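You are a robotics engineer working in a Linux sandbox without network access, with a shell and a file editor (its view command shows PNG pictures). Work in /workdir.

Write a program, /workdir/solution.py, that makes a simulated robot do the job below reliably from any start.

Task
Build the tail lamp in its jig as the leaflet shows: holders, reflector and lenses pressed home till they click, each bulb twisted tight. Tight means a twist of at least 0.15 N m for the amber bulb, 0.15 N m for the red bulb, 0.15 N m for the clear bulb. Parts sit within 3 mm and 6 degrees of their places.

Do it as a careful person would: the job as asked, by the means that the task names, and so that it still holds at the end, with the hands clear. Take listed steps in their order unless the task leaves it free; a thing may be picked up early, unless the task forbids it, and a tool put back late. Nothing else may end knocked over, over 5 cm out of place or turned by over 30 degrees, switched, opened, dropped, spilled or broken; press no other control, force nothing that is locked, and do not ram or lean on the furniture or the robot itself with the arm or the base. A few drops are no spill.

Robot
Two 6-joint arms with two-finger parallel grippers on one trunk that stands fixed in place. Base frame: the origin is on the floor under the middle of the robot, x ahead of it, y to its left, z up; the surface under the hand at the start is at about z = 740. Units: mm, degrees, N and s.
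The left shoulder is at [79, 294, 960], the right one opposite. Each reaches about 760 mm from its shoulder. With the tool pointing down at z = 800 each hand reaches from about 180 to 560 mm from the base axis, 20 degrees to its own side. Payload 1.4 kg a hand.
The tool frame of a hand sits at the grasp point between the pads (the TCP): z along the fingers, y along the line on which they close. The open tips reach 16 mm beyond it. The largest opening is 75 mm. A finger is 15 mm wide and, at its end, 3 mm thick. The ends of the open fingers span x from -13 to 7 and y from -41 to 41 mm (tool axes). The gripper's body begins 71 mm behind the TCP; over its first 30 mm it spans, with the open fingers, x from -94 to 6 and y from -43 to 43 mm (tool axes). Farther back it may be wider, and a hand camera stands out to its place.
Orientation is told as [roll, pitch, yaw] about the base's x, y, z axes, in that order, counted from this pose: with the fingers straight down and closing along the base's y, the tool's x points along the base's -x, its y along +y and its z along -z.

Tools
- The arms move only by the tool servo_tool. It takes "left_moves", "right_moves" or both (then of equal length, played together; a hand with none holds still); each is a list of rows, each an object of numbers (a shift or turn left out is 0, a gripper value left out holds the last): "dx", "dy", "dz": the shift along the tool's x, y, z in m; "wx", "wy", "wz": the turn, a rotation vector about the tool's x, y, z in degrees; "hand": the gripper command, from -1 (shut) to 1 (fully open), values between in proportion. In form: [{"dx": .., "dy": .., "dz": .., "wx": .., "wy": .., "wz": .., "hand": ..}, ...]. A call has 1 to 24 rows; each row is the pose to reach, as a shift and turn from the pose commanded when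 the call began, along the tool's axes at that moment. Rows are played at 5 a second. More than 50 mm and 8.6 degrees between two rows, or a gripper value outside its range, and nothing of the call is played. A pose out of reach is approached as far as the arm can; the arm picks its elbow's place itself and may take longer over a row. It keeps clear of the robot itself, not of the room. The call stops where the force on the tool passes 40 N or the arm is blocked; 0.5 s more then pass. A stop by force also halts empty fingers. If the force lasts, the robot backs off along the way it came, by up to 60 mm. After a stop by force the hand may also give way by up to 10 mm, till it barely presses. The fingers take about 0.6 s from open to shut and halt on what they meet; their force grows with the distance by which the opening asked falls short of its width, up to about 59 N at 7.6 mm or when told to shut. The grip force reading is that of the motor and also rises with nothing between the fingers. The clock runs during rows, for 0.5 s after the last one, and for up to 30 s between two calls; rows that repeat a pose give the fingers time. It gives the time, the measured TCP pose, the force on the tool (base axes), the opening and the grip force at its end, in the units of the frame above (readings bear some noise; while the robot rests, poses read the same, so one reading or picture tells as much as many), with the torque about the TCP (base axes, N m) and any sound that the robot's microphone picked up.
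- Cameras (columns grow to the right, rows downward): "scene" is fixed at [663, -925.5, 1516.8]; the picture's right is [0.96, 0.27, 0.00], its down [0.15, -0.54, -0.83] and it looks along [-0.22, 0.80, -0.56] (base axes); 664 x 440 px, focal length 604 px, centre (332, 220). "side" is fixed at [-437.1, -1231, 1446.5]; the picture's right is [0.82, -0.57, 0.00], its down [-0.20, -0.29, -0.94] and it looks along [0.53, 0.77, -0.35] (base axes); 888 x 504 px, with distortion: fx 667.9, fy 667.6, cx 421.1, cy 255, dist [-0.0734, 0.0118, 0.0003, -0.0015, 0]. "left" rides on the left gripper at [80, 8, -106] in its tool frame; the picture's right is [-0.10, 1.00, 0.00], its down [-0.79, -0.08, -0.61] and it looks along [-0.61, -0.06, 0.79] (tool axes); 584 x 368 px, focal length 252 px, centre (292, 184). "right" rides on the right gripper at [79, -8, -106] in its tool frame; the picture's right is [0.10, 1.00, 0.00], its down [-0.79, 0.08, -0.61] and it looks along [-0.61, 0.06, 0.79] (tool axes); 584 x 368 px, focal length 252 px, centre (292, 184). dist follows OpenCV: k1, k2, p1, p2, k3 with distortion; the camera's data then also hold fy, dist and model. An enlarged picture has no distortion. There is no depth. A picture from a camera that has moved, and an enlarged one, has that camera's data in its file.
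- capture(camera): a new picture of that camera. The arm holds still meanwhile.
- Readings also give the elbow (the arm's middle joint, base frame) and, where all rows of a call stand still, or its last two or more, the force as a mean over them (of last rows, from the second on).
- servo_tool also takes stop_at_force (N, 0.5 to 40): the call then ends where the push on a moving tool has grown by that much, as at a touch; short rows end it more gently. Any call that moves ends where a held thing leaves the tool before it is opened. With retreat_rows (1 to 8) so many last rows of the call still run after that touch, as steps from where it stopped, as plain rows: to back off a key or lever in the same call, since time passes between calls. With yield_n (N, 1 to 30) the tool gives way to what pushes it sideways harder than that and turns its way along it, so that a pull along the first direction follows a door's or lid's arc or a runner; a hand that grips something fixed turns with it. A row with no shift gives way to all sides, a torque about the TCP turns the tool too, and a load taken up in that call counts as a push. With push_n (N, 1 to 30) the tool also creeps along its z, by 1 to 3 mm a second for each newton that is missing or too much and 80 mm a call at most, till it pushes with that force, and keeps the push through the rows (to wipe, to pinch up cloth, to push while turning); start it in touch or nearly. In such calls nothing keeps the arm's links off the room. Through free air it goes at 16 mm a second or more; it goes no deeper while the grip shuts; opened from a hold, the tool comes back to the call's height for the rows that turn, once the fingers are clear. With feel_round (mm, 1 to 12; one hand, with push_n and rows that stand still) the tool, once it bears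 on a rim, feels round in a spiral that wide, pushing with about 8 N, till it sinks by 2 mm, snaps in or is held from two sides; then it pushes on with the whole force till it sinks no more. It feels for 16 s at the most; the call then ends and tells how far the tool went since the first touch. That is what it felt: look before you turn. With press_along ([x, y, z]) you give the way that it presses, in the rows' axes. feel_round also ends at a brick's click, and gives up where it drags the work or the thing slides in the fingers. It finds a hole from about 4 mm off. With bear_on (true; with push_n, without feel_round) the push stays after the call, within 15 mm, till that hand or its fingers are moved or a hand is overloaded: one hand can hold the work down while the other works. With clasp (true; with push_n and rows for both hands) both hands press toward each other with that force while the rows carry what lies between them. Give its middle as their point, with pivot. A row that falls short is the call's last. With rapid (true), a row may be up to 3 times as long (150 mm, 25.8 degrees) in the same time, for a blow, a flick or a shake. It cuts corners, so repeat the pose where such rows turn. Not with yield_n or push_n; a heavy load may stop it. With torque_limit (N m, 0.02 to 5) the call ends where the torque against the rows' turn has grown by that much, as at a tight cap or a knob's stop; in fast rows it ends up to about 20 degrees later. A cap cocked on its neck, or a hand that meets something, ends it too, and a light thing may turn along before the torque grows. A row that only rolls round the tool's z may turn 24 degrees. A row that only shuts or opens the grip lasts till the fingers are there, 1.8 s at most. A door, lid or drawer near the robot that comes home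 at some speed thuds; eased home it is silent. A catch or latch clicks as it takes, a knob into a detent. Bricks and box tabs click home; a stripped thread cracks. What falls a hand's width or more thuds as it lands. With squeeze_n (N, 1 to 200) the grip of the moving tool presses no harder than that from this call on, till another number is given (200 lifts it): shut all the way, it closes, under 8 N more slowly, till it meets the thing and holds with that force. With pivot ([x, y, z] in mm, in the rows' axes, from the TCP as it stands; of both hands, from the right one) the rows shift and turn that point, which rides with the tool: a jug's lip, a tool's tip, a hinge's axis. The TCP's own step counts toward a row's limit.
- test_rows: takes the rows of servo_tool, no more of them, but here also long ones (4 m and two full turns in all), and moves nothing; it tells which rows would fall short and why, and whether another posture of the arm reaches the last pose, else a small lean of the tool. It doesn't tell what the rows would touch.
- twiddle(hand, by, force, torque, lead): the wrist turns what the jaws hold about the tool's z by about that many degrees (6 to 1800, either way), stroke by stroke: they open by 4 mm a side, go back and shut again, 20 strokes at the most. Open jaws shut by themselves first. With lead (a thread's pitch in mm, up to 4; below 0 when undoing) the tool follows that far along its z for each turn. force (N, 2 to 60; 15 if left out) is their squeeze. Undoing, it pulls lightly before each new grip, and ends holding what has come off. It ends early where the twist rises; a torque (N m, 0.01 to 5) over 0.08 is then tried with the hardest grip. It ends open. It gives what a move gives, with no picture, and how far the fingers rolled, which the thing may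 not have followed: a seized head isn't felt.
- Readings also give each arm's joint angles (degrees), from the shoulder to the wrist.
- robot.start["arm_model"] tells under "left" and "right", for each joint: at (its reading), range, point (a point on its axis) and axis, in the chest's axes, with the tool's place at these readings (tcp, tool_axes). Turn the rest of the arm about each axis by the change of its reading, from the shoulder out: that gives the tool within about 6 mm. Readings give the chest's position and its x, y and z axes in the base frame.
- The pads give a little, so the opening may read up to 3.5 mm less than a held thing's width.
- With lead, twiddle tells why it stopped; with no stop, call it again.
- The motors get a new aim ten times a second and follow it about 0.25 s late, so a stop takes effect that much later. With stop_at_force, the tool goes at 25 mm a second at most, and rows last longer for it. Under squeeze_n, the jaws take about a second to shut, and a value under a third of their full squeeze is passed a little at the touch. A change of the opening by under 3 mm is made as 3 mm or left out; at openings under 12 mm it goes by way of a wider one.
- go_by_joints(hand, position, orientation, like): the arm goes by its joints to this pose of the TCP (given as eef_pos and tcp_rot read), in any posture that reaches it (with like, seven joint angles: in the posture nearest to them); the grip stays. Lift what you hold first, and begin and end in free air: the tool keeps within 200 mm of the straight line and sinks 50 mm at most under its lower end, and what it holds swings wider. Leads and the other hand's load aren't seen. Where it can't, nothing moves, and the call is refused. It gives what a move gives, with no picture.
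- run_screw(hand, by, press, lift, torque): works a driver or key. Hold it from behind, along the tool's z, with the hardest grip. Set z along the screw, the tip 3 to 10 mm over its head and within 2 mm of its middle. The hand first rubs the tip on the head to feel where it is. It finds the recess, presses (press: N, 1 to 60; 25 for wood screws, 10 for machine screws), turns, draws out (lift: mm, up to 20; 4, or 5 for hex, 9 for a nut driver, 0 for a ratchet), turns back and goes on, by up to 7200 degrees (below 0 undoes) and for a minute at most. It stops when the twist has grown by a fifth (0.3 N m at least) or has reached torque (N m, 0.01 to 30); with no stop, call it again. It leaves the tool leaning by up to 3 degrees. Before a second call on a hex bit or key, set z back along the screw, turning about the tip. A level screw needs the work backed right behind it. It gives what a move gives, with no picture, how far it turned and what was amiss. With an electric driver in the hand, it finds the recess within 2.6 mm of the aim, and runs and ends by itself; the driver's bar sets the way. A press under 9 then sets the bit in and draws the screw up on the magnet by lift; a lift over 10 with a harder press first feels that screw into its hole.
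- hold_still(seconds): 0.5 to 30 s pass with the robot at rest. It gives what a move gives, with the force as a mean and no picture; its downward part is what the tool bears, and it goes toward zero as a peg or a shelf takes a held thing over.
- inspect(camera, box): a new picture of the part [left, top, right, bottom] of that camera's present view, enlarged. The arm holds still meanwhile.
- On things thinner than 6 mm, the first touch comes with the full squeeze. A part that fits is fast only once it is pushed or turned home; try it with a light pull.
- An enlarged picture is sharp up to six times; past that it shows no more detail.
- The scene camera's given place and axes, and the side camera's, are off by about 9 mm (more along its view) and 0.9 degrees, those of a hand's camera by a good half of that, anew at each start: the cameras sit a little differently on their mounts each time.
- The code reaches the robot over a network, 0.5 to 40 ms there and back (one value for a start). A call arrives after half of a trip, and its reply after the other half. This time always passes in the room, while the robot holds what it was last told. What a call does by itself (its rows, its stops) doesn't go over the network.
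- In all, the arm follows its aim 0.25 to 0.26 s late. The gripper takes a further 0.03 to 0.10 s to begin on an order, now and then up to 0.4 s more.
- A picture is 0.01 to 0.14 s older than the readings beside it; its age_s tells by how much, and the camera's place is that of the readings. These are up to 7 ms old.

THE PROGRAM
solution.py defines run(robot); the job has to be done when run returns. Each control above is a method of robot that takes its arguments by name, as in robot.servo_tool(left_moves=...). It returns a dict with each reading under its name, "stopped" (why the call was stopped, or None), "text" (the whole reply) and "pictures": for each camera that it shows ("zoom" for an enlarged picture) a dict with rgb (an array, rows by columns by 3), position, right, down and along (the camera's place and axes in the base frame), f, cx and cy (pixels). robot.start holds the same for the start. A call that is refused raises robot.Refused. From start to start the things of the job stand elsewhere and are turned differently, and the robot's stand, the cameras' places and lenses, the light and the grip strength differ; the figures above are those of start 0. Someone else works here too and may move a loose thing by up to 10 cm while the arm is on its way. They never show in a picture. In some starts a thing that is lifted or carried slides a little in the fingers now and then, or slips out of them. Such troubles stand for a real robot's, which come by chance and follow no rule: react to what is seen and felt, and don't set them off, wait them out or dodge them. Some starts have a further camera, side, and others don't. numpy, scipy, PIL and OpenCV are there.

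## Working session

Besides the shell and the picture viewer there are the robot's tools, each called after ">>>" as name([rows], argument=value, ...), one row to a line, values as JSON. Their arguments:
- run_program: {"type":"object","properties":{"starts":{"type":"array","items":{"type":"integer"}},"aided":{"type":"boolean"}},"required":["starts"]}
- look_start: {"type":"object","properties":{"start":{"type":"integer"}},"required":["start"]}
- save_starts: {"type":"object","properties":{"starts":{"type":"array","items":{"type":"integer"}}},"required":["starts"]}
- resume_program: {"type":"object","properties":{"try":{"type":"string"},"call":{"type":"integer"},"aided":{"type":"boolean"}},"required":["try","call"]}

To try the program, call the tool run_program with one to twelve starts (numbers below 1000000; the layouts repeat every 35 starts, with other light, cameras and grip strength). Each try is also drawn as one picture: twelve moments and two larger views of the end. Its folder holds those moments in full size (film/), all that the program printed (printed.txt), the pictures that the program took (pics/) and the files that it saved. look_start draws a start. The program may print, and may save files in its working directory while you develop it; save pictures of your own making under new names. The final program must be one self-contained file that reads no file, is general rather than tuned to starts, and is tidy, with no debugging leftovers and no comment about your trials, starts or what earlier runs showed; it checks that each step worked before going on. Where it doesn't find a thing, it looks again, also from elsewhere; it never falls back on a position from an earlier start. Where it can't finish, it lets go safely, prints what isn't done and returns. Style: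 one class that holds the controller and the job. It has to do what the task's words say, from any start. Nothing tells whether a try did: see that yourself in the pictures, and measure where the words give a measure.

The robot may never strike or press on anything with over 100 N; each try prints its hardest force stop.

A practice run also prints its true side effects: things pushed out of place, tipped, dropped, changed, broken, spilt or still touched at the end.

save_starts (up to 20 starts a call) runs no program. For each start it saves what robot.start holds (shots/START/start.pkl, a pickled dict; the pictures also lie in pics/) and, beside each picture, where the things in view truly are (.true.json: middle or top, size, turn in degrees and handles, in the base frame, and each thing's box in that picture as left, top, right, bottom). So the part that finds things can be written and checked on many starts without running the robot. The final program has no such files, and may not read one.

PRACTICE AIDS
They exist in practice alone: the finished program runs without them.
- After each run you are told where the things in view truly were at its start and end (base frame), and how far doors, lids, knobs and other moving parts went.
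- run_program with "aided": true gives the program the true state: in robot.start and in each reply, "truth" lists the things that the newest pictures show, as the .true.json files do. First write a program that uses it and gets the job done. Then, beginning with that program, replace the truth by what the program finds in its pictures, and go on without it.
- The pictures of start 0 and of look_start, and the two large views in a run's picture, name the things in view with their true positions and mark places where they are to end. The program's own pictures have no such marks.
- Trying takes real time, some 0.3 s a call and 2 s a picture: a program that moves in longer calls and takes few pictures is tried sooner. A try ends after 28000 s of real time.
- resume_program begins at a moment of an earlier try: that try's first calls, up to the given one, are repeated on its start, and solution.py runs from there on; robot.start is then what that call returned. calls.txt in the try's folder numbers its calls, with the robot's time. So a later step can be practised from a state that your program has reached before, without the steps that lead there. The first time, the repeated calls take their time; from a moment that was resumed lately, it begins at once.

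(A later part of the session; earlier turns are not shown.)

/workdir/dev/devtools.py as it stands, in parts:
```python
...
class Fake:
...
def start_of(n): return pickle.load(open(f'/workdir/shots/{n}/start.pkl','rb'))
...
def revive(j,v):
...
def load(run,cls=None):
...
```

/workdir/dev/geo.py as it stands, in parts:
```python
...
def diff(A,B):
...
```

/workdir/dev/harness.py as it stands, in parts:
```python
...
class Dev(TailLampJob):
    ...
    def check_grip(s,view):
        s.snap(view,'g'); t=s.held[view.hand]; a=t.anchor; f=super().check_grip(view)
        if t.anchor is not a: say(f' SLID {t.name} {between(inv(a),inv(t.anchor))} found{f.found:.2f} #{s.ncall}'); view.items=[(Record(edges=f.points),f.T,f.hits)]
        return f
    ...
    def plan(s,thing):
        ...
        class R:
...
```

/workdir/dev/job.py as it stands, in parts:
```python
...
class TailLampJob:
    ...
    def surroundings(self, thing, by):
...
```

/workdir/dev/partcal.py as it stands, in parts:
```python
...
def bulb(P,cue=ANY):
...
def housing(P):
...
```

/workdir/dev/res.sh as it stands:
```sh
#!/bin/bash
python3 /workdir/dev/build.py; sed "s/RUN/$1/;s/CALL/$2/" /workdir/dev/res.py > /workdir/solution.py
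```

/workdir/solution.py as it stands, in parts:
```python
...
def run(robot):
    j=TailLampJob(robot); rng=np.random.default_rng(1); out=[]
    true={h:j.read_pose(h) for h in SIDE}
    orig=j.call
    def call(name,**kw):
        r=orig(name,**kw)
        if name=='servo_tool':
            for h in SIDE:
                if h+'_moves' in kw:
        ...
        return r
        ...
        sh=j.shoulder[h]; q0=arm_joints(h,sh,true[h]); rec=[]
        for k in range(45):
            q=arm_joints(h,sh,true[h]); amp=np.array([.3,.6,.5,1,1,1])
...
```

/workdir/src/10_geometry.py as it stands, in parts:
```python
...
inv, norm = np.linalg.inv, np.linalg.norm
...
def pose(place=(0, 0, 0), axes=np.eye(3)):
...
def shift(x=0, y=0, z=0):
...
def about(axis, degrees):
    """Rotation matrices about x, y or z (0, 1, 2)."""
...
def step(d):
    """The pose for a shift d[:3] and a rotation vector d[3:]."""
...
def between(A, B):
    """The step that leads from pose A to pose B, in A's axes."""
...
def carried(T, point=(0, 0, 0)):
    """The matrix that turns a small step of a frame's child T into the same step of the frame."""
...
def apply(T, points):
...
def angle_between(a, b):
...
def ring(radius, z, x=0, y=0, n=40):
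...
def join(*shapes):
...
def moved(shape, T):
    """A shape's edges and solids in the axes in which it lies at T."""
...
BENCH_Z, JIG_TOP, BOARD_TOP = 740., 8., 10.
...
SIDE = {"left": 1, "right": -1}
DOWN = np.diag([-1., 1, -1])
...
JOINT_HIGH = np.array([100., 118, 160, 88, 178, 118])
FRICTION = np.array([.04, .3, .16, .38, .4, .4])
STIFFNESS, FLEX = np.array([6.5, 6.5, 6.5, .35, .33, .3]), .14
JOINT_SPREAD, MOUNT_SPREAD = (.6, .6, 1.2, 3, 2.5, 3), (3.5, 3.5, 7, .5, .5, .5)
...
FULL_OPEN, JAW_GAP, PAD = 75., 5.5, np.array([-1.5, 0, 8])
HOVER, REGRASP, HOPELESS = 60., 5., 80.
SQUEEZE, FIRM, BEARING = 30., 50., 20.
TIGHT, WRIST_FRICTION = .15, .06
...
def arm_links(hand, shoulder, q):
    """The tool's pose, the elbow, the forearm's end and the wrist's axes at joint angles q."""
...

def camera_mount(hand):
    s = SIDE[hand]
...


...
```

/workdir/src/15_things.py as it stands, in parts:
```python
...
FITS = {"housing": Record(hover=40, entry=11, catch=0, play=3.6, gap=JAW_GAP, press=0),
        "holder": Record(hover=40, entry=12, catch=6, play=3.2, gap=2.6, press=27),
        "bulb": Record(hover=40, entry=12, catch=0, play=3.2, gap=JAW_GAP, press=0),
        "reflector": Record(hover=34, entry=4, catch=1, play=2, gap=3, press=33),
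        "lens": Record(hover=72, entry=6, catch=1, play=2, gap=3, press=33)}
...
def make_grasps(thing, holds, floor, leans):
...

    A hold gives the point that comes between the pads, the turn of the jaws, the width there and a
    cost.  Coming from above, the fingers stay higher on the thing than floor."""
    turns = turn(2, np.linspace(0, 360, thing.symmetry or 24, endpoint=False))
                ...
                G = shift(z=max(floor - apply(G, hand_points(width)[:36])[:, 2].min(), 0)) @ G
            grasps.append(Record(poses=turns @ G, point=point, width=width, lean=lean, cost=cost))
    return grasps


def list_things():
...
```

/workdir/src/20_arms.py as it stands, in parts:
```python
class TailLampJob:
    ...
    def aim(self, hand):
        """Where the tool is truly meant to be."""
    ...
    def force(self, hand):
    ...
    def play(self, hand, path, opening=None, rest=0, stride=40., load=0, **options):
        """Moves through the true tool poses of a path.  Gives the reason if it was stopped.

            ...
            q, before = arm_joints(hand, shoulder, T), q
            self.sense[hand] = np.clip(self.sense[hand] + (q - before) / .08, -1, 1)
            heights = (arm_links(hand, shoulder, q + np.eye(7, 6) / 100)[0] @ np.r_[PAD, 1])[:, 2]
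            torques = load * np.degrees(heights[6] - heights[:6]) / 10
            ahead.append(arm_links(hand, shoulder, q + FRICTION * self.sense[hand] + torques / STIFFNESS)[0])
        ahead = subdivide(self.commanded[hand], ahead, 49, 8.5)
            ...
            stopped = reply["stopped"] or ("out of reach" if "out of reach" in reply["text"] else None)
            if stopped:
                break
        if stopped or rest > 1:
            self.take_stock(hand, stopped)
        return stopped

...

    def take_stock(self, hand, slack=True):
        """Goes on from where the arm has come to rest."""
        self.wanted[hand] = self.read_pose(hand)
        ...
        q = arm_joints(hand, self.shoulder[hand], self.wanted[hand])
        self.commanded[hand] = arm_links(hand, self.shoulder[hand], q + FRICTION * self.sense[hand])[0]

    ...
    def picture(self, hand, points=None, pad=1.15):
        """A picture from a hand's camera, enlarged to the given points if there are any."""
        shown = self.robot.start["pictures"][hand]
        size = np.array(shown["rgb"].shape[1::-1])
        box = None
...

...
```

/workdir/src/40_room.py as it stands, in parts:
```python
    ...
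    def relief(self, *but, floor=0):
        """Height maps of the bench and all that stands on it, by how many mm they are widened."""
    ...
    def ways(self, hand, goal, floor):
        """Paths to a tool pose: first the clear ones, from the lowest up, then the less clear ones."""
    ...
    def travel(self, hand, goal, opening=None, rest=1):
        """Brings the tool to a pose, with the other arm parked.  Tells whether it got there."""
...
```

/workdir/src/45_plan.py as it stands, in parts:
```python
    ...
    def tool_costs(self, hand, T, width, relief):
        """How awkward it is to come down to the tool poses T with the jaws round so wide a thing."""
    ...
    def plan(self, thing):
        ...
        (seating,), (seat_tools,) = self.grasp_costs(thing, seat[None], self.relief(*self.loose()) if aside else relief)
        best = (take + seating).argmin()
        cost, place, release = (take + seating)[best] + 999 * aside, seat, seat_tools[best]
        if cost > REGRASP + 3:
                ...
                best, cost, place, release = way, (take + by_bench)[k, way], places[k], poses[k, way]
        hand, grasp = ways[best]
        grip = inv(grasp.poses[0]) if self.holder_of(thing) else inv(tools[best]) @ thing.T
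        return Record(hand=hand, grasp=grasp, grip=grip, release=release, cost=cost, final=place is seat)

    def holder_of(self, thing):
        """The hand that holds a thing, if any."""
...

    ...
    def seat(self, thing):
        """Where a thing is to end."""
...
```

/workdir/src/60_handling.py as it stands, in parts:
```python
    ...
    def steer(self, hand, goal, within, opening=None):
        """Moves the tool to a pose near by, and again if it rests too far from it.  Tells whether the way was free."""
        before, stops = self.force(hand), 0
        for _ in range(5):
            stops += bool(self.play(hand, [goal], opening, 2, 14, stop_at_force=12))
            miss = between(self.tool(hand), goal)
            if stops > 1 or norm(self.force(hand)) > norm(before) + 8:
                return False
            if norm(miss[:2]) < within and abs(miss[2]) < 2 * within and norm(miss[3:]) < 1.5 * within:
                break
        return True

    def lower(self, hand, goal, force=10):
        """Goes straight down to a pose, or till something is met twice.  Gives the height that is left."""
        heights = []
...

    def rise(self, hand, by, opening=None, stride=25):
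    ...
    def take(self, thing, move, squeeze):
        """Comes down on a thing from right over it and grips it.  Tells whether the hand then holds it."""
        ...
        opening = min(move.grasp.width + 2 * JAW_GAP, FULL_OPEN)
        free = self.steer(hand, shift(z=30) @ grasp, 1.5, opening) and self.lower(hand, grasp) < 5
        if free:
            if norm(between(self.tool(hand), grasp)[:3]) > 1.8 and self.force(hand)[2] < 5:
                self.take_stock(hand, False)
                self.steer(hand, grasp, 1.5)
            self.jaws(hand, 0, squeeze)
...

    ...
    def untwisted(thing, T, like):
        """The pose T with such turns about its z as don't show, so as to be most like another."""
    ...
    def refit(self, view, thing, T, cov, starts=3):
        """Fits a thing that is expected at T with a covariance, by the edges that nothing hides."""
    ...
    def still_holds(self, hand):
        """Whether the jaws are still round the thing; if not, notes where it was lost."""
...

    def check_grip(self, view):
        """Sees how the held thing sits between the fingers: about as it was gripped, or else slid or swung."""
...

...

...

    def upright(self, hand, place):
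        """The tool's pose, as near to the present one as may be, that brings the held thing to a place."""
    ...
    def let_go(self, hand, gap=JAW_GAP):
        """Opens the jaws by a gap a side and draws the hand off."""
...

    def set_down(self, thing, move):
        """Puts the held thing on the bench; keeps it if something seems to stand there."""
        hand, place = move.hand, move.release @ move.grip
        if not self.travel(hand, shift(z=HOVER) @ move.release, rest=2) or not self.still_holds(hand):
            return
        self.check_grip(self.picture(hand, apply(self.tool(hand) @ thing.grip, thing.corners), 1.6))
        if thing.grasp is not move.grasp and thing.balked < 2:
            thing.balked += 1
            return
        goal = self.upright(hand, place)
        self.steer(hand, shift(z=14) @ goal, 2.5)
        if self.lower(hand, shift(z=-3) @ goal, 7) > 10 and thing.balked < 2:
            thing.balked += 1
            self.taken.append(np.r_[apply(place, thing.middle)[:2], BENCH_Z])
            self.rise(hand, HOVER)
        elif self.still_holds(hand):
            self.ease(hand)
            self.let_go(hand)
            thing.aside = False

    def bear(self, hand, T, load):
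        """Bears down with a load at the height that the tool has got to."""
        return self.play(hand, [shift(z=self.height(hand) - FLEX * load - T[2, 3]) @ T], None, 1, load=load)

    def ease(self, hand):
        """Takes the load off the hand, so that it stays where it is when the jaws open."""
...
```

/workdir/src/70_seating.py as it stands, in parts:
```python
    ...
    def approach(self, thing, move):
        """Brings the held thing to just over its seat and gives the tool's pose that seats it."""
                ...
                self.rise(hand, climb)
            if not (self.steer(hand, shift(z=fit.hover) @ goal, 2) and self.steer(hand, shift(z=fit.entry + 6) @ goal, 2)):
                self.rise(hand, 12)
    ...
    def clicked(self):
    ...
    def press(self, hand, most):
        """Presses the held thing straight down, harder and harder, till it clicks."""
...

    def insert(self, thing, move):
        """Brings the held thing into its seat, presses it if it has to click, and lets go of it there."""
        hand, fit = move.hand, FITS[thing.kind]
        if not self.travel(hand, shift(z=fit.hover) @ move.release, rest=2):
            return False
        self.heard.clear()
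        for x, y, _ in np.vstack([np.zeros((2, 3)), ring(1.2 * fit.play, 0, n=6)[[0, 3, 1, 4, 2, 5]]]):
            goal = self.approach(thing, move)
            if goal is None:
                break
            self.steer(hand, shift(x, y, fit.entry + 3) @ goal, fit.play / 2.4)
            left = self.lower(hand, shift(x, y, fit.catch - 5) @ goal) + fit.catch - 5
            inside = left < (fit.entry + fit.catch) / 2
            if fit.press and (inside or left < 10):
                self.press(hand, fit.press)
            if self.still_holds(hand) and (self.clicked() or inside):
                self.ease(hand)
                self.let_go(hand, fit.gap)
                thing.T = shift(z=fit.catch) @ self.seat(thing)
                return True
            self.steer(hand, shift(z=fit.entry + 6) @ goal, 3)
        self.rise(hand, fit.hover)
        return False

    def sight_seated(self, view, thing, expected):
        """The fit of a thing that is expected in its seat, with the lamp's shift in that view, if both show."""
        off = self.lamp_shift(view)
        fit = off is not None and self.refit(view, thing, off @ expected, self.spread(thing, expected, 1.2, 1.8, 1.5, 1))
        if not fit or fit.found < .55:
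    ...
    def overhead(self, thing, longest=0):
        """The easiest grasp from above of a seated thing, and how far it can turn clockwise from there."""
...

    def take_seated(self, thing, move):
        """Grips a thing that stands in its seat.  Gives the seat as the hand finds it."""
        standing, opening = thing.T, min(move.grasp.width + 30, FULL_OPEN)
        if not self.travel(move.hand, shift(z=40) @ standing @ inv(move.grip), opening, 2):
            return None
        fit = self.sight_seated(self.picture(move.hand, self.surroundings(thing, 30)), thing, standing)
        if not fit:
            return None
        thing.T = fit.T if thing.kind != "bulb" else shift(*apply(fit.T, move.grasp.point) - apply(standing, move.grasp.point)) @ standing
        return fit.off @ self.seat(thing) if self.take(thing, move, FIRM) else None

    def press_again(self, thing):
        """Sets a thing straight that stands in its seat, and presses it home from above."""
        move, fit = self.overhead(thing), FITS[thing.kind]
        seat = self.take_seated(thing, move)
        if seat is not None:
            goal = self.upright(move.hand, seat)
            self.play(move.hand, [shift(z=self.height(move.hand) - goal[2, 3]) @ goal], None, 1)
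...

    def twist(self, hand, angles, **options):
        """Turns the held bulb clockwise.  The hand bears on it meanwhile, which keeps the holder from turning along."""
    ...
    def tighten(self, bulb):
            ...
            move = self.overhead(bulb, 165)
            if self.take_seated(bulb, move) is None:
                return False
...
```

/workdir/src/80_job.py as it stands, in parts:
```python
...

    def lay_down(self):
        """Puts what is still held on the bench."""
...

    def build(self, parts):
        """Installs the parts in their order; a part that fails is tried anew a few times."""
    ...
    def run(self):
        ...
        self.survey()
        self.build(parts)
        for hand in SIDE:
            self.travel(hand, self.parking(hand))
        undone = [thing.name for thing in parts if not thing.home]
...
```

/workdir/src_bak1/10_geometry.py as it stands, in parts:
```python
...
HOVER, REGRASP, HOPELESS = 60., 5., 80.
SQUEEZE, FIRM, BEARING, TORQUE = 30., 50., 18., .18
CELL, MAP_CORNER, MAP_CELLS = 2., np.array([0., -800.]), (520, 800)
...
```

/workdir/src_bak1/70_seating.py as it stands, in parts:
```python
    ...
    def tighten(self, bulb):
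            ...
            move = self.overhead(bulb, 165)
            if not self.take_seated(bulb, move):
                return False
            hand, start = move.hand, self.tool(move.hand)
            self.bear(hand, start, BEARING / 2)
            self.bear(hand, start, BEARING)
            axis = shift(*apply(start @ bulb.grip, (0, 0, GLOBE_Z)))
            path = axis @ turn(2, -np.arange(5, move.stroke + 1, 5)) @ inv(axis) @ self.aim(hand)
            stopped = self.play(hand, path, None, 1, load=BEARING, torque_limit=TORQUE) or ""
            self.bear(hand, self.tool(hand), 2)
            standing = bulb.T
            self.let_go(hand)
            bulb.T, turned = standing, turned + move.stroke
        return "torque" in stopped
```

View /tmp/m.png

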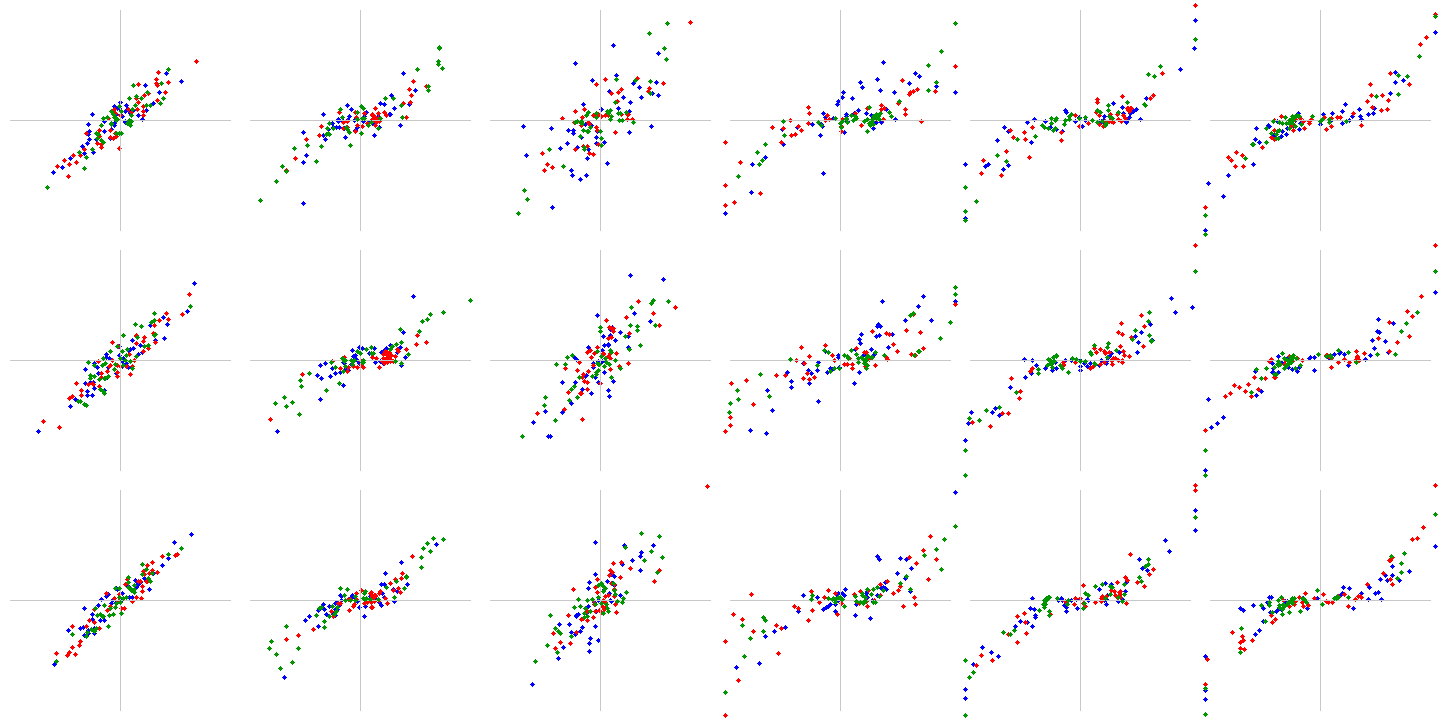

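```bash
cd /workdir; python3 - <<'EOF'
s=open('solution.py').read()
s=s.replace("n=1+k%2","n=(1,3,8)[k//20]").replace("range(45)","range(60)")
open('solution.py','w').write(s)
EOF
cat > dev/fr2.py <<'EOF'
from devtools import *
np.set_printoptions(precision=2,suppress=True,linewidth=190)
for run in sys.argv[1:]:
    for c,(h,rec) in enumerate(pickle.load(open(f'/workdir/runs/{run}/fr.pkl','rb'))):
      for n in (1,3,8):
        k=np.array([i for i,x in enumerate(rec) if x[3]==n and i]); C=np.array([x[0] for x in rec]);R=np.array([x[1] for x in rec]); out=[]
        for j in range(6):
            best=None
            for f in np.arange(0,.9,.02):
              for b in np.median(R[:,j]-C[:,j])+np.arange(-.3,.3,.02):
                p=np.clip(R[k-1,j],C[k,j]+b-f,C[k,j]+b+f); e=np.sqrt(np.mean((p-R[k,j])**2))
                if best is None or e<best[0]: best=(e,f,b)
            out.append(best)
        o=np.array(out); print(run,h,n,'f',o[:,1],'rms',o[:,0],'bias',o[:,2])
    print(np.c_[R[:4],[x[2] for x in rec[:4]]])
EOF
```

```text
(no output)
```

>>> run_program(starts=[1], aided=true)

```text
start 1: the program ran to its end; ended at 316 s after 183 calls; force stops 0; side effects: none; picture: runs/028_start1/film.png
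truly, at the start (base frame, mm): tail lamp housing middle [373.0, 141.0, 752.0], turned 81.0 degrees; green bulb holder middle [454.0, 161.0, 763.0], turned 179.0 degrees; blue bulb holder middle [292.0, -100.0, 755.0], turned 160.0 degrees; yellow bulb holder middle [648.0, -55.0, 755.0], turned 31.0 degrees; amber bulb middle [397.0, -42.0, 751.0], turned -63.0 degrees; red bulb middle [287.0, -131.0, 751.0], turned 66.0 degrees; clear bulb middle [425.0, -306.0, 751.0], turned -60.0 degrees; red reflector middle [632.0, -127.0, 747.0], turned -31.0 degrees; amber lens middle [430.0, 318.0, 768.0], turned -122.0 degrees; red lens middle [586.0, 309.0, 768.0], turned -130.0 degrees; clear lens middle [325.0, 354.0, 768.0], turned 108.0 degrees; orange lead middle [327.0, -455.0, 743.0]; orange plug middle [306.0, -553.0, 747.0], turned -180.0 degrees; white lead middle [416.0, -455.0, 743.0]; orange plug middle [348.0, -553.0, 747.0], turned -180.0 degrees; white plug middle [394.0, -553.0, 747.0], turned -180.0 degrees
truly, at the end (base frame, mm): tail lamp housing middle [373.0, 141.0, 752.0], turned 81.0 degrees; green bulb holder middle [454.0, 161.0, 763.0], turned 179.0 degrees; blue bulb holder middle [292.0, -100.0, 755.0], turned 160.0 degrees; yellow bulb holder middle [648.0, -55.0, 755.0], turned 31.0 degrees; amber bulb middle [397.0, -42.0, 751.0], turned -63.0 degrees; red bulb middle [287.0, -131.0, 751.0], turned 66.0 degrees; clear bulb middle [425.0, -306.0, 751.0], turned -60.0 degrees; red reflector middle [632.0, -127.0, 747.0], turned -31.0 degrees; amber lens middle [430.0, 318.0, 768.0], turned -122.0 degrees; red lens middle [586.0, 309.0, 768.0], turned -130.0 degrees; clear lens middle [325.0, 354.0, 768.0], turned 108.0 degrees;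 bulb board middle [449.0, -175.0, 751.0], turned -90.0 degrees; orange lead middle [327.0, -455.0, 743.0]; white lead middle [416.0, -455.0, 743.0]; green lead middle [504.0, -455.0, 743.0]; purple lead middle [591.0, -454.0, 743.0]
```

```bash
cd /workdir/dev; python3 fr2.py 028_start1
```

```text
028_start1 left 1 f [0.   0.22 0.08 0.4  0.56 0.34] rms [0.05 0.13 0.28 0.15 0.12 0.1 ] bias [ 0.02  0.04 -0.17  0.3  -0.07  0.04]
028_start1 left 3 f [0.04 0.16 0.   0.32 0.48 0.44] rms [0.04 0.12 0.3  0.23 0.09 0.1 ] bias [ 0.08  0.16 -0.25  0.22  0.07  0.02]
028_start1 left 8 f [0.02 0.2  0.1  0.32 0.54 0.32] rms [0.05 0.11 0.25 0.15 0.08 0.08] bias [ 0.04  0.02  0.05  0.04  0.01 -0.  ]
028_start1 right 1 f [0.   0.22 0.18 0.56 0.46 0.46] rms [0.04 0.08 0.19 0.14 0.07 0.1 ] bias [-0.12 -0.01  0.21 -0.17 -0.1  -0.06]
028_start1 right 3 f [0.   0.28 0.16 0.58 0.5  0.42] rms [0.06 0.08 0.16 0.14 0.09 0.12] bias [-0.    0.09  0.03 -0.13  0.1  -0.04]
028_start1 right 8 f [0.   0.32 0.06 0.52 0.36 0.34] rms [0.07 0.08 0.22 0.13 0.14 0.09] bias [-0.04  0.19 -0.05 -0.25  0.06 -0.02]
028_start1 right 1 f [0.06 0.22 0.02 0.5  0.32 0.42] rms [0.07 0.07 0.11 0.12 0.07 0.08] bias [-0.02  0.18  0.01 -0.24  0.2  -0.1 ]
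028_start1 right 3 f [0.02 0.22 0.02 0.56 0.4  0.46] rms [0.06 0.1  0.16 0.1  0.09 0.12] bias [-0.04  0.18 -0.07 -0.08 -0.02 -0.04]
028_start1 right 8 f [0.04 0.2  0.   0.48 0.44 0.38] rms [0.07 0.09 0.18 0.1  0.07 0.15] bias [-0.08  0.24 -0.07 -0.14  0.02  0.  ]
[[ 7.08 48.55 77.34 85.53 86.44  6.46  7.1  48.5   0.   77.4  85.5  86.4   6.5 ]
 [ 7.03 48.51 77.49 86.24 86.56  6.53  7.   48.5   0.   77.5  86.2  86.6   6.5 ]
 [ 7.03 48.44 76.99 86.92 86.63  5.93  7.   48.4   0.   77.   86.9  86.6   5.9 ]
 [ 7.18 47.6  77.1  86.83 86.55  5.43  7.1  47.6   0.   77.1  86.8  86.5   5.4 ]]
```

```bash
cd /workdir/dev; cat > fr3.py <<'EOF'
from devtools import *
np.set_printoptions(precision=2,suppress=True,linewidth=190)
for c in range(3):
    recs=[pickle.load(open(f'/workdir/runs/{run}/fr.pkl','rb'))[c][1] for run in ('027_start1','027_start0','027_start4','028_start1')]
    L=[];D=[];Lp=[];DR=[];Q=[]
    for rec in recs:
        C=np.array([x[0] for x in rec]);R=np.array([x[1] for x in rec]); l=C-R; l-=l.mean(0)
        L.append(l[1:]);Lp.append(l[:-1]);D.append(np.diff(C,axis=0));DR.append(np.diff(R,axis=0)); Q.append((C-C.mean(0))[1:])
    L,Lp,D,DR,Q=map(np.vstack,(L,Lp,D,DR,Q))
    print('lag std',L.std(0)); print(np.corrcoef(L.T)[2])
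    for j in (0,2):
        o=[k for k in range(6) if k!=j]
        for name,A in (('D',D),('Lp',Lp),('Q',Q),('all',np.c_[D,Lp,Q]),('Lothers',np.c_[L[:,o],D[:,j],Lp[:,j]])):
            w=np.linalg.lstsq(A,L[:,j],rcond=None)[0]; print(c,j,name,w,(L[:,j]-A@w).std().round(3))
rec=pickle.load(open(f'/workdir/runs/028_start1/fr.pkl','rb'))[0][1]
print(np.array([np.r_[x[0][1:4],x[1][1:4]] for x in rec[40:]]))
EOF
python3 fr3.py
```

```text
lag std [0.07 0.22 0.28 0.3  0.39 0.38]
[-0.06 -0.5   1.   -0.65 -0.15  0.02]
0 0 D [ 0.17  0.01 -0.03 -0.01  0.01 -0.02] 0.06
0 0 Lp [ 0.39  0.03  0.05  0.04 -0.03  0.01] 0.061
0 0 Q [ 0.04 -0.02  0.04 -0.02 -0.   -0.  ] 0.062
0 0 all [ 0.19  0.02 -0.01  0.01  0.01 -0.03  0.31  0.    0.08  0.07 -0.    0.02 -0.02  0.   -0.   -0.02  0.    0.  ] 0.05
0 0 Lothers [ 0.03 -0.   -0.01  0.04 -0.01  0.18  0.36] 0.055
0 2 D [ 0.18 -0.01 -0.06 -0.11 -0.02  0.03] 0.277
0 2 Lp [-0.25  0.05  0.27  0.09 -0.13 -0.01] 0.27
0 2 Q [ 0.37 -0.11 -0.13 -0.05 -0.01  0.04] 0.261
0 2 all [-0.15 -0.09 -0.04 -0.18 -0.08  0.08 -0.23  0.09 -0.06 -0.25 -0.25 -0.03  0.27 -0.    0.16  0.11  0.06 -0.01] 0.239
0 2 Lothers [ 0.2  -0.35 -0.5  -0.09  0.01  0.03  0.03] 0.201
lag std [0.07 0.21 0.21 0.46 0.33 0.38]
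[-0.07 -0.44  1.   -0.37 -0.01  0.04]
1 0 D [ 0.13  0.02  0.02 -0.    0.    0.  ] 0.064
1 0 Lp [ 0.28 -0.06 -0.06 -0.01  0.03 -0.02] 0.063
1 0 Q [ 0.07 -0.01 -0.04 -0.02  0.01 -0.  ] 0.062
1 0 all [ 0.07 -0.02  0.04 -0.    0.01 -0.02  0.17 -0.1  -0.02 -0.    0.03 -0.04  0.04  0.01 -0.04 -0.01 -0.    0.01] 0.056
1 0 Lothers [-0.03 -0.02 -0.    0.06 -0.02  0.12  0.32] 0.057
1 2 D [-0.03 -0.11  0.08 -0.05 -0.01  0.02] 0.201
1 2 Lp [-0.11  0.02  0.37 -0.01  0.   -0.03] 0.193
1 2 Q [-0.09 -0.11  0.05 -0.03  0.02 -0.06] 0.183
1 2 all [ 0.09  0.01  0.1  -0.01 -0.04  0.03  0.56  0.18  0.24  0.01 -0.07  0.02 -0.11 -0.14  0.04 -0.03  0.04 -0.06] 0.172
1 2 Lothers [-0.26 -0.34 -0.13  0.06 -0.09  0.08  0.22] 0.168
lag std [0.07 0.23 0.17 0.39 0.32 0.34]
[-0.09 -0.3   1.   -0.32 -0.04 -0.11]
2 0 D [ 0.15 -0.02 -0.01 -0.01  0.02  0.01] 0.065
2 0 Lp [ 0.18 -0.04 -0.01 -0.    0.02  0.  ] 0.068
2 0 Q [ 0.04 -0.01  0.01 -0.01  0.01 -0.  ] 0.068
2 0 all [ 0.15 -0.03 -0.02 -0.    0.02  0.01  0.19 -0.05 -0.05 -0.01  0.01  0.01  0.01  0.01  0.01 -0.    0.01 -0.01] 0.061
2 0 Lothers [-0.07 -0.08 -0.02  0.06  0.    0.14  0.2 ] 0.061
2 2 D [ 0.05 -0.04  0.09 -0.02  0.   -0.03] 0.166
2 2 Lp [ 0.14  0.16  0.25 -0.04 -0.06 -0.03] 0.161
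2 2 Q [ 0.03  0.04  0.04 -0.03  0.   -0.03] 0.165
2 2 all [ 0.06 -0.05  0.09 -0.03  0.02 -0.05  0.18  0.11  0.21 -0.06 -0.06 -0.06 -0.01  0.02 -0.02  0.01 -0.01  0.01] 0.156
2 2 Lothers [-0.4  -0.23 -0.14  0.07 -0.07  0.12  0.13] 0.145
[[45.98 65.01 67.55 46.05 65.14 67.9 ]
 [46.24 64.94 67.78 46.07 65.1  67.61]
 [45.95 65.18 67.45 45.99 65.15 67.53]
 [45.95 64.94 67.88 46.11 64.65 67.88]
 [45.95 64.95 67.84 45.98 65.   67.76]
 [46.09 64.94 68.67 46.05 65.11 68.39]
 [46.07 64.94 68.67 45.91 65.31 68.23]
 [46.27 64.94 68.67 46.   65.18 68.28]
 [46.18 64.94 68.67 45.93 65.6  68.33]
 [46.29 64.94 68.67 46.11 64.99 68.62]
 [46.22 64.94 68.18 46.29 64.48 68.54]
 [46.22 65.05 68.67 46.3  65.04 68.67]
 [45.95 64.94 68.59 46.1  65.11 68.69]
 [46.53 64.94 68.14 46.56 64.62 68.48]
 [46.09 64.94 68.01 46.42 64.91 68.2 ]
 [46.1  65.11 67.08 46.27 64.97 67.49]
 [46.77 64.94 67.26 46.42 65.23 67.27]
 [46.56 65.01 67.69 46.25 65.5  67.17]
 [46.93 65.01 66.51 46.85 64.98 66.89]
 [46.79 65.3  65.77 46.74 65.19 66.2 ]]
```

```bash
cd /workdir/dev; cat > fr4.py <<'EOF'
from devtools import *
np.set_printoptions(precision=2,suppress=True,linewidth=190)
def sim(C,f,creep,q0):
    q=q0; out=[]
    for c in C:
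        q=np.clip(q,c-f,c+f); q=q+creep*(c-q); out.append(q)
    return np.array(out)
for run in ('027_start1','028_start1','027_start0','027_start4'):
  for h,rec in pickle.load(open(f'/workdir/runs/{run}/fr.pkl','rb')):
    C=np.array([x[0] for x in rec]);R=np.array([x[1] for x in rec]); sh=np.zeros(3); TR=arm_links(h,sh,R)[0]
    def res(p):
        Q=sim(C,np.abs(p[:6]),p[12],R[0]-p[6:12])+p[6:12]; d=between(arm_links(h,sh,Q)[0],TR)[3:]
        return (d/[.5,.5,.5,.1,.1,.1]).ravel()
    r=least_squares(res,np.r_[.05,.25,.1,.45,.45,.45,np.zeros(6),.02],diff_step=None,x_scale=.1); e=r.fun.reshape(-1,6)*[.5,.5,.5,.1,.1,.1]
    print(run,h[0],'f',np.abs(r.x[:6]),'b',r.x[6:12],'creep %.2f'%r.x[12],'res',e.std(0),'ac',np.mean((e[1:]*e[:-1]).mean(0)/e.var(0)).round(2))
EOF
python3 fr4.py
```

```text
027_start1 l f [0.08 0.33 0.09 0.41 0.81 0.62] b [ 0.05  0.1  -0.13  0.06 -0.05  0.05] creep 0.23 res [0.82 0.6  0.88 0.15 0.16 0.1 ] ac 0.34
027_start1 r f [0.04 0.24 0.02 0.57 0.45 0.47] b [-0.05  0.08  0.16 -0.11  0.02 -0.04] creep 0.06 res [1.35 0.6  0.72 0.11 0.2  0.12] ac 0.52
027_start1 r f [0.05 0.29 0.   0.61 0.47 0.47] b [-0.02  0.11  0.02 -0.18  0.03  0.05] creep 0.10 res [0.66 0.37 0.48 0.11 0.14 0.08] ac 0.26
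028_start1 l f [0.02 0.26 0.07 0.29 0.67 0.46] b [ 0.05  0.08 -0.14  0.13  0.03  0.02] creep 0.16 res [0.77 0.54 0.77 0.12 0.16 0.1 ] ac 0.19
028_start1 r f [0.01 0.35 0.06 0.44 0.53 0.53] b [-0.06  0.09  0.06 -0.15 -0.   -0.04] creep 0.16 res [1.38 0.47 0.54 0.1  0.22 0.12] ac 0.35
028_start1 r f [0.05 0.29 0.01 0.65 0.64 0.56] b [-0.05  0.16 -0.03 -0.15  0.06 -0.05] creep 0.19 res [0.53 0.43 0.53 0.08 0.13 0.11] ac 0.28
027_start0 l f [0.06 0.38 0.01 0.43 0.72 0.66] b [-0.   -0.03  0.22 -0.13 -0.01  0.08] creep 0.26 res [0.56 0.53 0.76 0.12 0.13 0.12] ac 0.33
027_start0 r f [0.04 0.46 0.05 0.69 0.46 0.72] b [-0.01  0.07 -0.03  0.03  0.02  0.06] creep 0.15 res [1.02 0.45 0.44 0.09 0.15 0.1 ] ac 0.16
027_start0 r f [0.05 0.35 0.08 0.64 0.47 0.54] b [ 0.01  0.07 -0.11  0.02  0.05  0.11] creep 0.11 res [0.61 0.39 0.51 0.11 0.12 0.11] ac 0.22
027_start4 l f [0.02 0.26 0.07 0.47 0.44 0.7 ] b [-0.    0.11 -0.01 -0.01  0.03 -0.  ] creep 0.14 res [0.86 0.44 0.68 0.09 0.17 0.1 ] ac 0.33
027_start4 r f [0.03 0.27 0.07 0.68 0.43 0.52] b [ 0.02  0.02 -0.05  0.11 -0.    0.02] creep 0.12 res [0.78 0.49 0.45 0.1  0.15 0.09] ac 0.28
027_start4 r f [0.01 0.32 0.05 0.56 0.48 0.48] b [ 0.04  0.09 -0.07  0.08 -0.03  0.05] creep 0.08 res [0.52 0.23 0.43 0.09 0.12 0.12] ac 0.32
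```

```bash
cd /workdir; cat > dev/ed.py <<'EOF'
def sub(path, old, new, count=1):
    path='/workdir/src/'+path if not path.startswith('/') else path
    s=open(path).read()
    assert old in s, (path, old[:70])
    open(path,'w').write(s.replace(old,new,count))
def cut(path, a, b, new):
    path='/workdir/src/'+path if not path.startswith('/') else path
    s=open(path).read(); i=s.index(a); j=s.index(b,i) if b else len(s)
    open(path,'w').write(s[:i]+new+s[j:])
EOF
cd dev; python3 - <<'EOF'
from ed import *
sub('10_geometry.py','FRICTION = np.array([.04, .3, .16, .38, .4, .4])\n','')
sub('10_geometry.py','def camera_mount(hand):','''def friction(q):
    """By how many degrees each joint trails its command; the wrist's trails more as it bears more of the hand."""
    return np.array([.03, .26, .05, .34 + .42 * abs(np.sin(np.radians(q[1:4].sum()))), .44, .45])


def camera_mount(hand):''')
sub('20_arms.py','(q - before) / .08','(q - before) / .04')
sub('20_arms.py','q + FRICTION * self.sense[hand] + torques','q + friction(q) * self.sense[hand] + torques')
sub('20_arms.py','q + FRICTION * self.sense[hand])[0]','q + friction(q) * self.sense[hand])[0]')
sub('20_arms.py','''        if stopped or rest > 1:
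            self.take_stock(hand, stopped)
''','''        if stopped:
            self.take_stock(hand, slack=True)
''')
sub('20_arms.py','def take_stock(self, hand, slack=True):\n        """Goes on from where the arm has come to rest."""','def take_stock(self, hand, slack=False):\n        """Goes on from where the arm has come to rest, in free air or after a stop."""')
sub('20_arms.py','''        shown = self.robot.start["pictures"][hand]
        size''','''        self.take_stock(hand)
        shown = self.robot.start["pictures"][hand]
        size''')
cut('60_handling.py','        before, stops = self.force(hand), 0','    def lower','''        before, stops = self.force(hand), 0
        for _ in range(4):
            stopped = self.play(hand, [goal], opening, 1, 14, stop_at_force=12)
            miss, stops = between(self.tool(hand), goal), stops + bool(stopped)
            if stops > 1 or norm(self.force(hand)) > norm(before) + 8:
                return False
            if norm(miss[:3]) < within and norm(miss[3:]) < within:
                break
            self.take_stock(hand, bool(stopped))
        return True

''')
sub('60_handling.py','shift(z=30) @ grasp, 1.5, opening)','shift(z=30) @ grasp, 2.5, opening)')
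sub('60_handling.py','''> 1.8 and self.force(hand)[2] < 5:
                self.take_stock(hand, False)
                self.steer(hand, grasp, 1.5)''','''> 2.5 and self.force(hand)[2] < 5:
                self.take_stock(hand)
                self.steer(hand, grasp, 2.5)''')
cut('60_handling.py','    def check_grip','    def upright','''    def fit_grip(self, view, grip, deviations, starts=1):
        """Fits the held thing near a grip, from which it may deviate about the pads' middle."""
        thing, tool = self.held[view.hand], view.T @ inv(self.mount[view.hand])
        J = carried(inv(grip) @ shift(*PAD))
        fit = self.refit(view, thing, tool @ grip, J @ np.diag(np.square(deviations)) @ J.T, starts)
        if not fit:
            return Record(grip=grip, found=0, score=0)
        fit.grip = inv(tool) @ self.untwisted(thing, fit.T, tool @ grip)
        fit.score = max(fit.hits.sum() - .6 * (~fit.hits).sum(), 0) * (.5 + fit.colour)
        return fit

    def check_grip(self, view):
        """Sees how the held thing sits between the fingers: about as it was gripped, or else slid or swung.

        That it has slid must show against a second background too."""
        hand, thing = view.hand, self.held[view.hand]
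        free = 5 if thing.kind == "bulb" else 1.2
        little, much = (1.2, .6, 1.2, free / 3, 2, free / 3), (3, .6, 3, free, 5, free)
        firm = self.fit_grip(view, thing.anchor, little, 2)
        thing.grip = firm.grip
        if firm.found > .85:
            return
        swings = [(0, y, 0) for y in range(-48, 49, 12)]
        swings += [(x, y, 0) for x in (-14, 14) for y in (-14, 0, 14) if thing.kind == "bulb"]
        loose = max((self.fit_grip(view, shift(*PAD) @ step((0, 0, 0, *swing)) @ shift(*-PAD) @ thing.anchor, much)
                     for swing in swings), key=lambda fit: fit.score)
        if loose.found > .65 and loose.score > 1.25 * firm.score:
            here = self.aim(hand)
            self.play(hand, [shift(z=30) @ here], None, 2)
            view = self.picture(hand, apply(self.tool(hand) @ loose.grip, thing.corners), 2.2)
            firm, loose = self.fit_grip(view, thing.anchor, little, 2), self.fit_grip(view, loose.grip, little, 2)
            if loose.found > .65 and loose.score > 1.15 * firm.score:
                thing.grip = thing.anchor = loose.grip
                thing.grasp = min(thing.grasps, key=lambda grasp: norm(between(grasp.poses, inv(thing.grip)), axis=1).min())
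            else:
                self.steer(hand, here, 3)

''')
cut('60_handling.py','    def set_down','    def bear','''    def set_down(self, thing, move):
        """Puts the held thing on the bench; keeps it if it has swung or something seems to stand there."""
        hand, place = move.hand, move.release @ move.grip
        if not self.travel(hand, shift(z=HOVER) @ move.release, rest=2) or not self.still_holds(hand):
            return
        self.check_grip(self.picture(hand, apply(self.tool(hand) @ thing.grip, thing.corners), 1.6))
        goal = self.upright(hand, place)
        if angle_between(goal[:3, 2], move.release[:3, 2]) > 14:
            if thing.balked < 2:
                thing.balked += 1
                return
            goal = shift(z=BENCH_Z - apply(move.release @ thing.grip, thing.corners)[:, 2].min()) @ move.release
        self.steer(hand, shift(z=14) @ goal, 4)
        if self.lower(hand, shift(z=-3) @ goal, 7) > 10 and thing.balked < 2:
            thing.balked += 1
            self.taken.append(np.r_[apply(place, thing.middle)[:2], BENCH_Z])
            self.rise(hand, HOVER)
        elif self.still_holds(hand):
            self.ease(hand)
            self.let_go(hand)
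            thing.aside = False

''')
# planning
sub('45_plan.py','''        best = (take + seating).argmin()
''','''        seating += [grasp.blind for _, grasp in ways]
        best = (take + seating).argmin()
''')
sub('45_plan.py','''        hand, grasp = ways[best]
''','''        hand, grasp = ways[best]
        if cost > HOPELESS and self.holder_of(thing):
            return self.anyhow(thing, places[:, :3, 3])
''')
sub('45_plan.py','''    def holder_of(self''','''    def anyhow(self, thing, spots):
        """The move that puts a held thing on the bench as it hangs, where no resting pose can be reached."""
        hand = self.holder_of(thing)
        T = (pose(spots)[:, None] @ pose(axes=about(2, np.arange(-90, 91, 30)) @ DOWN)).reshape(-1, 4, 4)
        T[:, 2, 3] += BENCH_Z - apply(T @ thing.grip, thing.corners)[..., 2].min(1)
        release = T[self.tool_costs(hand, T, thing.width, self.relief()).argmin()]
        return Record(hand=hand, grasp=thing.grasp, grip=thing.grip, release=release, cost=HOPELESS, final=False)

    def holder_of(self''')
sub('15_things.py','''            grasps.append(Record(poses=turns @ G, point=point, width=width, lean=lean, cost=cost))
''','''            grasps.append(Record(poses=turns @ G, point=point, width=width, lean=lean,
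                                 cost=cost + (thing.kind in ("reflector", "lens")) * (lean / 30) ** 2,
                                 blind=4 * (thing.kind == "bulb" and 12 < lean < 60)))
''')
sub('15_things.py','''cost.  Coming from above, the fingers stay higher on the thing than floor."""''','''cost.  Coming from above, the fingers stay higher on the thing than floor.  A grasp is blind if the
    hand's camera sees a bulb's base hidden behind its globe."""''')
# seating
sub('70_seating.py','''shift(z=fit.hover) @ goal, 2) and self.steer(hand, shift(z=fit.entry + 6) @ goal, 2))''','''shift(z=fit.hover) @ goal, 3) and self.steer(hand, shift(z=fit.entry + 6) @ goal, 3))''')
cut('70_seating.py','    def insert','    def sight_seated','''    def insert(self, thing, move):
        """Brings the held thing into its seat, presses it if it has to click, and lets go of it there.

        Where it stays on the rim, it is lined up anew and then tried a little to each side."""
        hand, fit = move.hand, FITS[thing.kind]
        if not self.travel(hand, shift(z=fit.hover) @ move.release, rest=2):
            return False
        self.heard.clear()
        offsets = np.vstack([np.zeros((2, 3)), ring(fit.play, 0, n=4)[[1, 3, 0, 2]], np.zeros((1, 3)), ring(1.6 * fit.play, 0, n=4)])
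        for attempt, (x, y, _) in enumerate(offsets):
            goal = self.approach(thing, move)
            if goal is None:
                break
            self.steer(hand, shift(x, y, fit.entry + 2.5) @ goal, 2.5)
            left = self.lower(hand, shift(x, y, fit.catch - 5) @ goal) + fit.catch - 5
            inside = left < (fit.entry + fit.catch) / 2
            if fit.press and (inside or left < 10):
                self.press(hand, fit.press)
            if self.still_holds(hand) and (self.clicked() or inside and (fit.entry > 10 or attempt > 5)):
                self.ease(hand)
                self.let_go(hand, fit.gap)
                thing.T = shift(z=fit.catch) @ self.seat(thing)
                return True
            self.steer(hand, shift(z=fit.entry + 6) @ goal, 4)
        self.rise(hand, fit.hover)
        return False

''')
cut('70_seating.py','    def take_seated','    def twist','''    def take_seated(self, thing, move):
        """Grips a thing that stands in its seat."""
        standing, opening = thing.T, min(move.grasp.width + 30, FULL_OPEN)
        if not self.travel(move.hand, shift(z=40) @ standing @ inv(move.grip), opening, 2):
            return False
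        fit = self.sight_seated(self.picture(move.hand, self.surroundings(thing, 30)), thing, standing)
        if fit:
            thing.T = shift(*apply(fit.T, move.grasp.point) - apply(standing, move.grasp.point)) @ standing
        return bool(fit) and self.take(thing, move, FIRM)

    def press_again(self, thing):
        """Takes a thing that stands in its seat with a straighter grasp, and seats it anew."""
        move = self.overhead(thing)
        move.release = self.seat(thing) @ inv(move.grip)
        return self.take_seated(thing, move) and self.insert(thing, move) and self.clicked()

''')
cut('70_seating.py','            if self.take_seated(bulb, move) is None:',None,'''            if not self.take_seated(bulb, move):
                return False
            hand, start, torque = move.hand, self.tool(move.hand), 0
            self.bear(hand, start, BEARING / 2)
            self.bear(hand, start, BEARING)
            if self.twist(hand, np.arange(5, move.stroke - 9, 5), torque_limit=TIGHT + .03):
                self.bear(hand, self.tool(hand), BEARING)
                for _ in range(10):
                    self.twist(hand, [.9])
                    torque = self.reading[hand + "_moment"][2] - WRIST_FRICTION
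                    if torque > TIGHT + .02:
                        break
            self.ease(hand)
            self.let_go(hand)
            bulb.T = standing
            if torque >= TIGHT:
                return True
        return False
''')
sub('10_geometry.py','30., 50., 20.','30., 50., 18.')
cut('80_job.py','    def lay_down','    def build','''    def lay_down(self, at_all_costs=False):
        """Puts what is still held on the bench, if it can be laid down properly or has to go."""
        for hand in SIDE:
            for _ in range(4):
                thing = self.held[hand]
                if thing:
                    thing.aside = True
                    move = self.plan(thing)
                    if move.cost < HOPELESS or at_all_costs:
                        self.set_down(thing, move)
                    thing.aside = False

''')
sub('80_job.py','''        self.build(parts)
''','''        self.build(parts)
        self.lay_down(at_all_costs=True)
''')
sub('/workdir/dev/harness.py',"found{f.found:.2f} #{s.ncall}'); view.items=[(Record(edges=f.points),f.T,f.hits)]","#{s.ncall}')")
EOF
python3 build.py; cat > casev.py <<'EOF'
from devtools import *
def load_case(path,cls=TailLampJob):
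    d=pickle.load(open(path,'rb')); j=cls(Fake(start_of(0)))
    for k in 'joint_offset arm_offset mount tint shoulder chest wanted truth ncall'.split(): setattr(j,k,d[k])
    for n,t in d['things'].items():
        for k,v in t.items(): setattr(j.things[n],k,v)
    j.held={h:n and j.things[n] for h,n in d['held'].items()}
    for t in j.things.values():
        if t.home and t is not j.housing: j.housing.shape=join(j.housing.shape,moved(t.shape,inv(j.housing.T)@j.seat(t)))
    v=Record(**d['view']); v.rgb=cv2.imdecode(d['png'],1)[...,::-1].copy(); revive(j,v); j.lean=d['lean']
    return j,v
EOF
python3 mont.py 3 0.8 ../runs/026_start1/pics/081_zoom.png ../runs/026_start0/pics/374_zoom.png ../runs/026_start1/ov/184.png ../runs/026_start1/ov/421.png ../runs/026_start1/ov/567.png ../runs/026_start1/ov/259.png
```

```text
[ WARN:0@0.007] global loadsave.cpp:275 findDecoder imread_('../runs/026_start1/pics/081_zoom.png'): can't open/read file: check file path/integrity
[ WARN:0@0.008] global loadsave.cpp:275 findDecoder imread_('../runs/026_start0/pics/374_zoom.png'): can't open/read file: check file path/integrity
Traceback (most recent call last):
  File "/workdir/dev/mont.py", line 18, in <module>
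    mont(sys.argv[3:],int(sys.argv[1]),float(sys.argv[2]))
    ~~~~^^^^^^^^^^^^^^^^^^^^^^^^^^^^^^^^^^^^^^^^^^^^^^^^^^
  File "/workdir/dev/mont.py", line 6, in mont
    elif scale!=1: ims=[cv2.resize(i,None,fx=scale,fy=scale,interpolation=cv2.INTER_CUBIC if scale>1 else cv2.INTER_AREA) for i in ims]
                        ~~~~~~~~~~^^^^^^^^^^^^^^^^^^^^^^^^^^^^^^^^^^^^^^^^^^^^^^^^^^^^^^^^^^^^^^^^^^^^^^^^^^^^^^^^^^^^^^^
cv2.error: OpenCV(4.12.0) /io/opencv/modules/imgproc/src/resize.cpp:4208: error: (-215:Assertion failed) !ssize.empty() in function 'resize'
```

View /tmp/m.png

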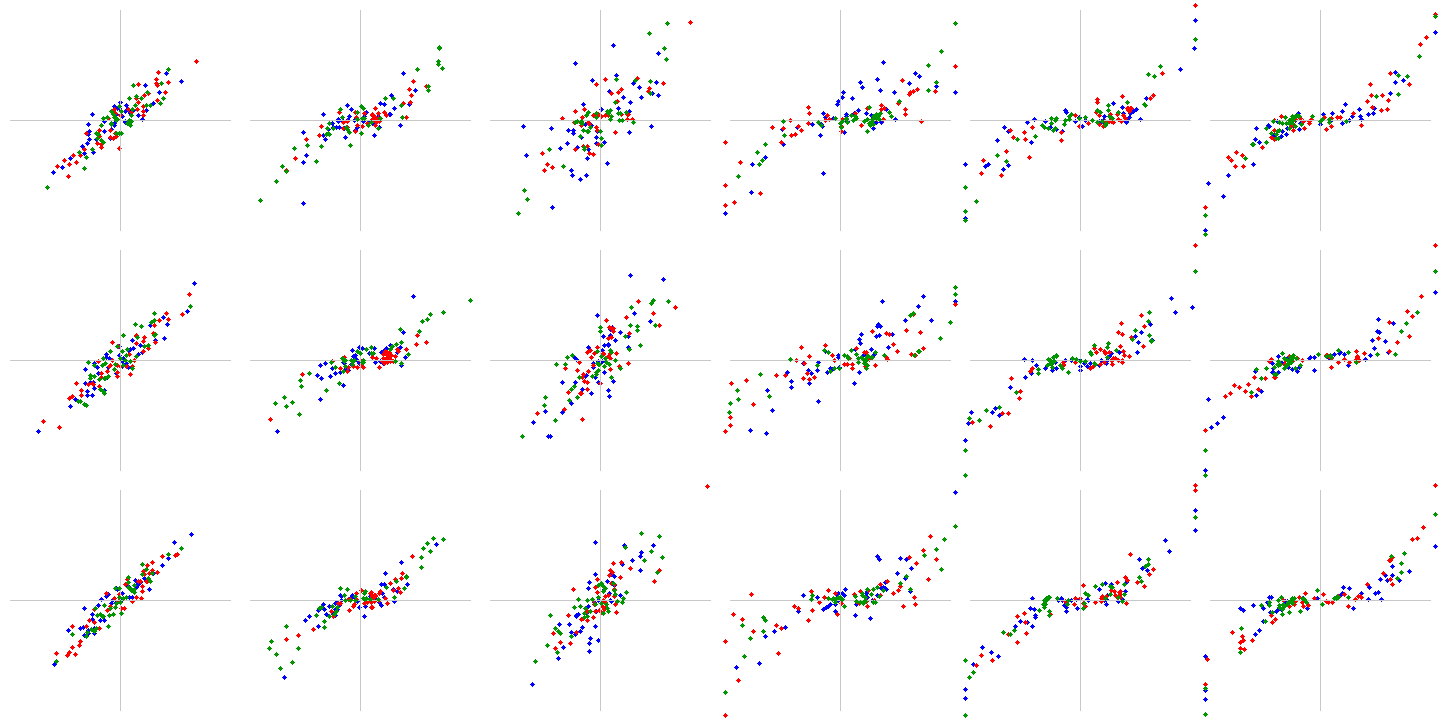

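```bash
cd /workdir/dev; ls ../runs/026_start1/pics | grep png | sed -n '18,28p' | tr '\n' ' '; ls ../runs/026_start1/pics | wc -l; sed -n 79,82p ../runs/026_start1/calls.txt; python3 mont.py 3 0.8 ../runs/026_start0/ov/374.png ../runs/026_start1/ov/184.png ../runs/026_start1/ov/421.png ../runs/026_start1/ov/567.png ../runs/026_start1/ov/259.png ../runs/026_start1/ov/597.png
```

```text
064_right.png 068_right.png 071_right.png 075_right.png 079_right.png 082_right.png 086_right.png 093_zoom.png 096_zoom.png 100_zoom.png 104_zoom.png 200
79 76.4 s test_rows
80 79.5 s servo_tool
81 79.5 s inspect
82 81.6 s test_rows
```

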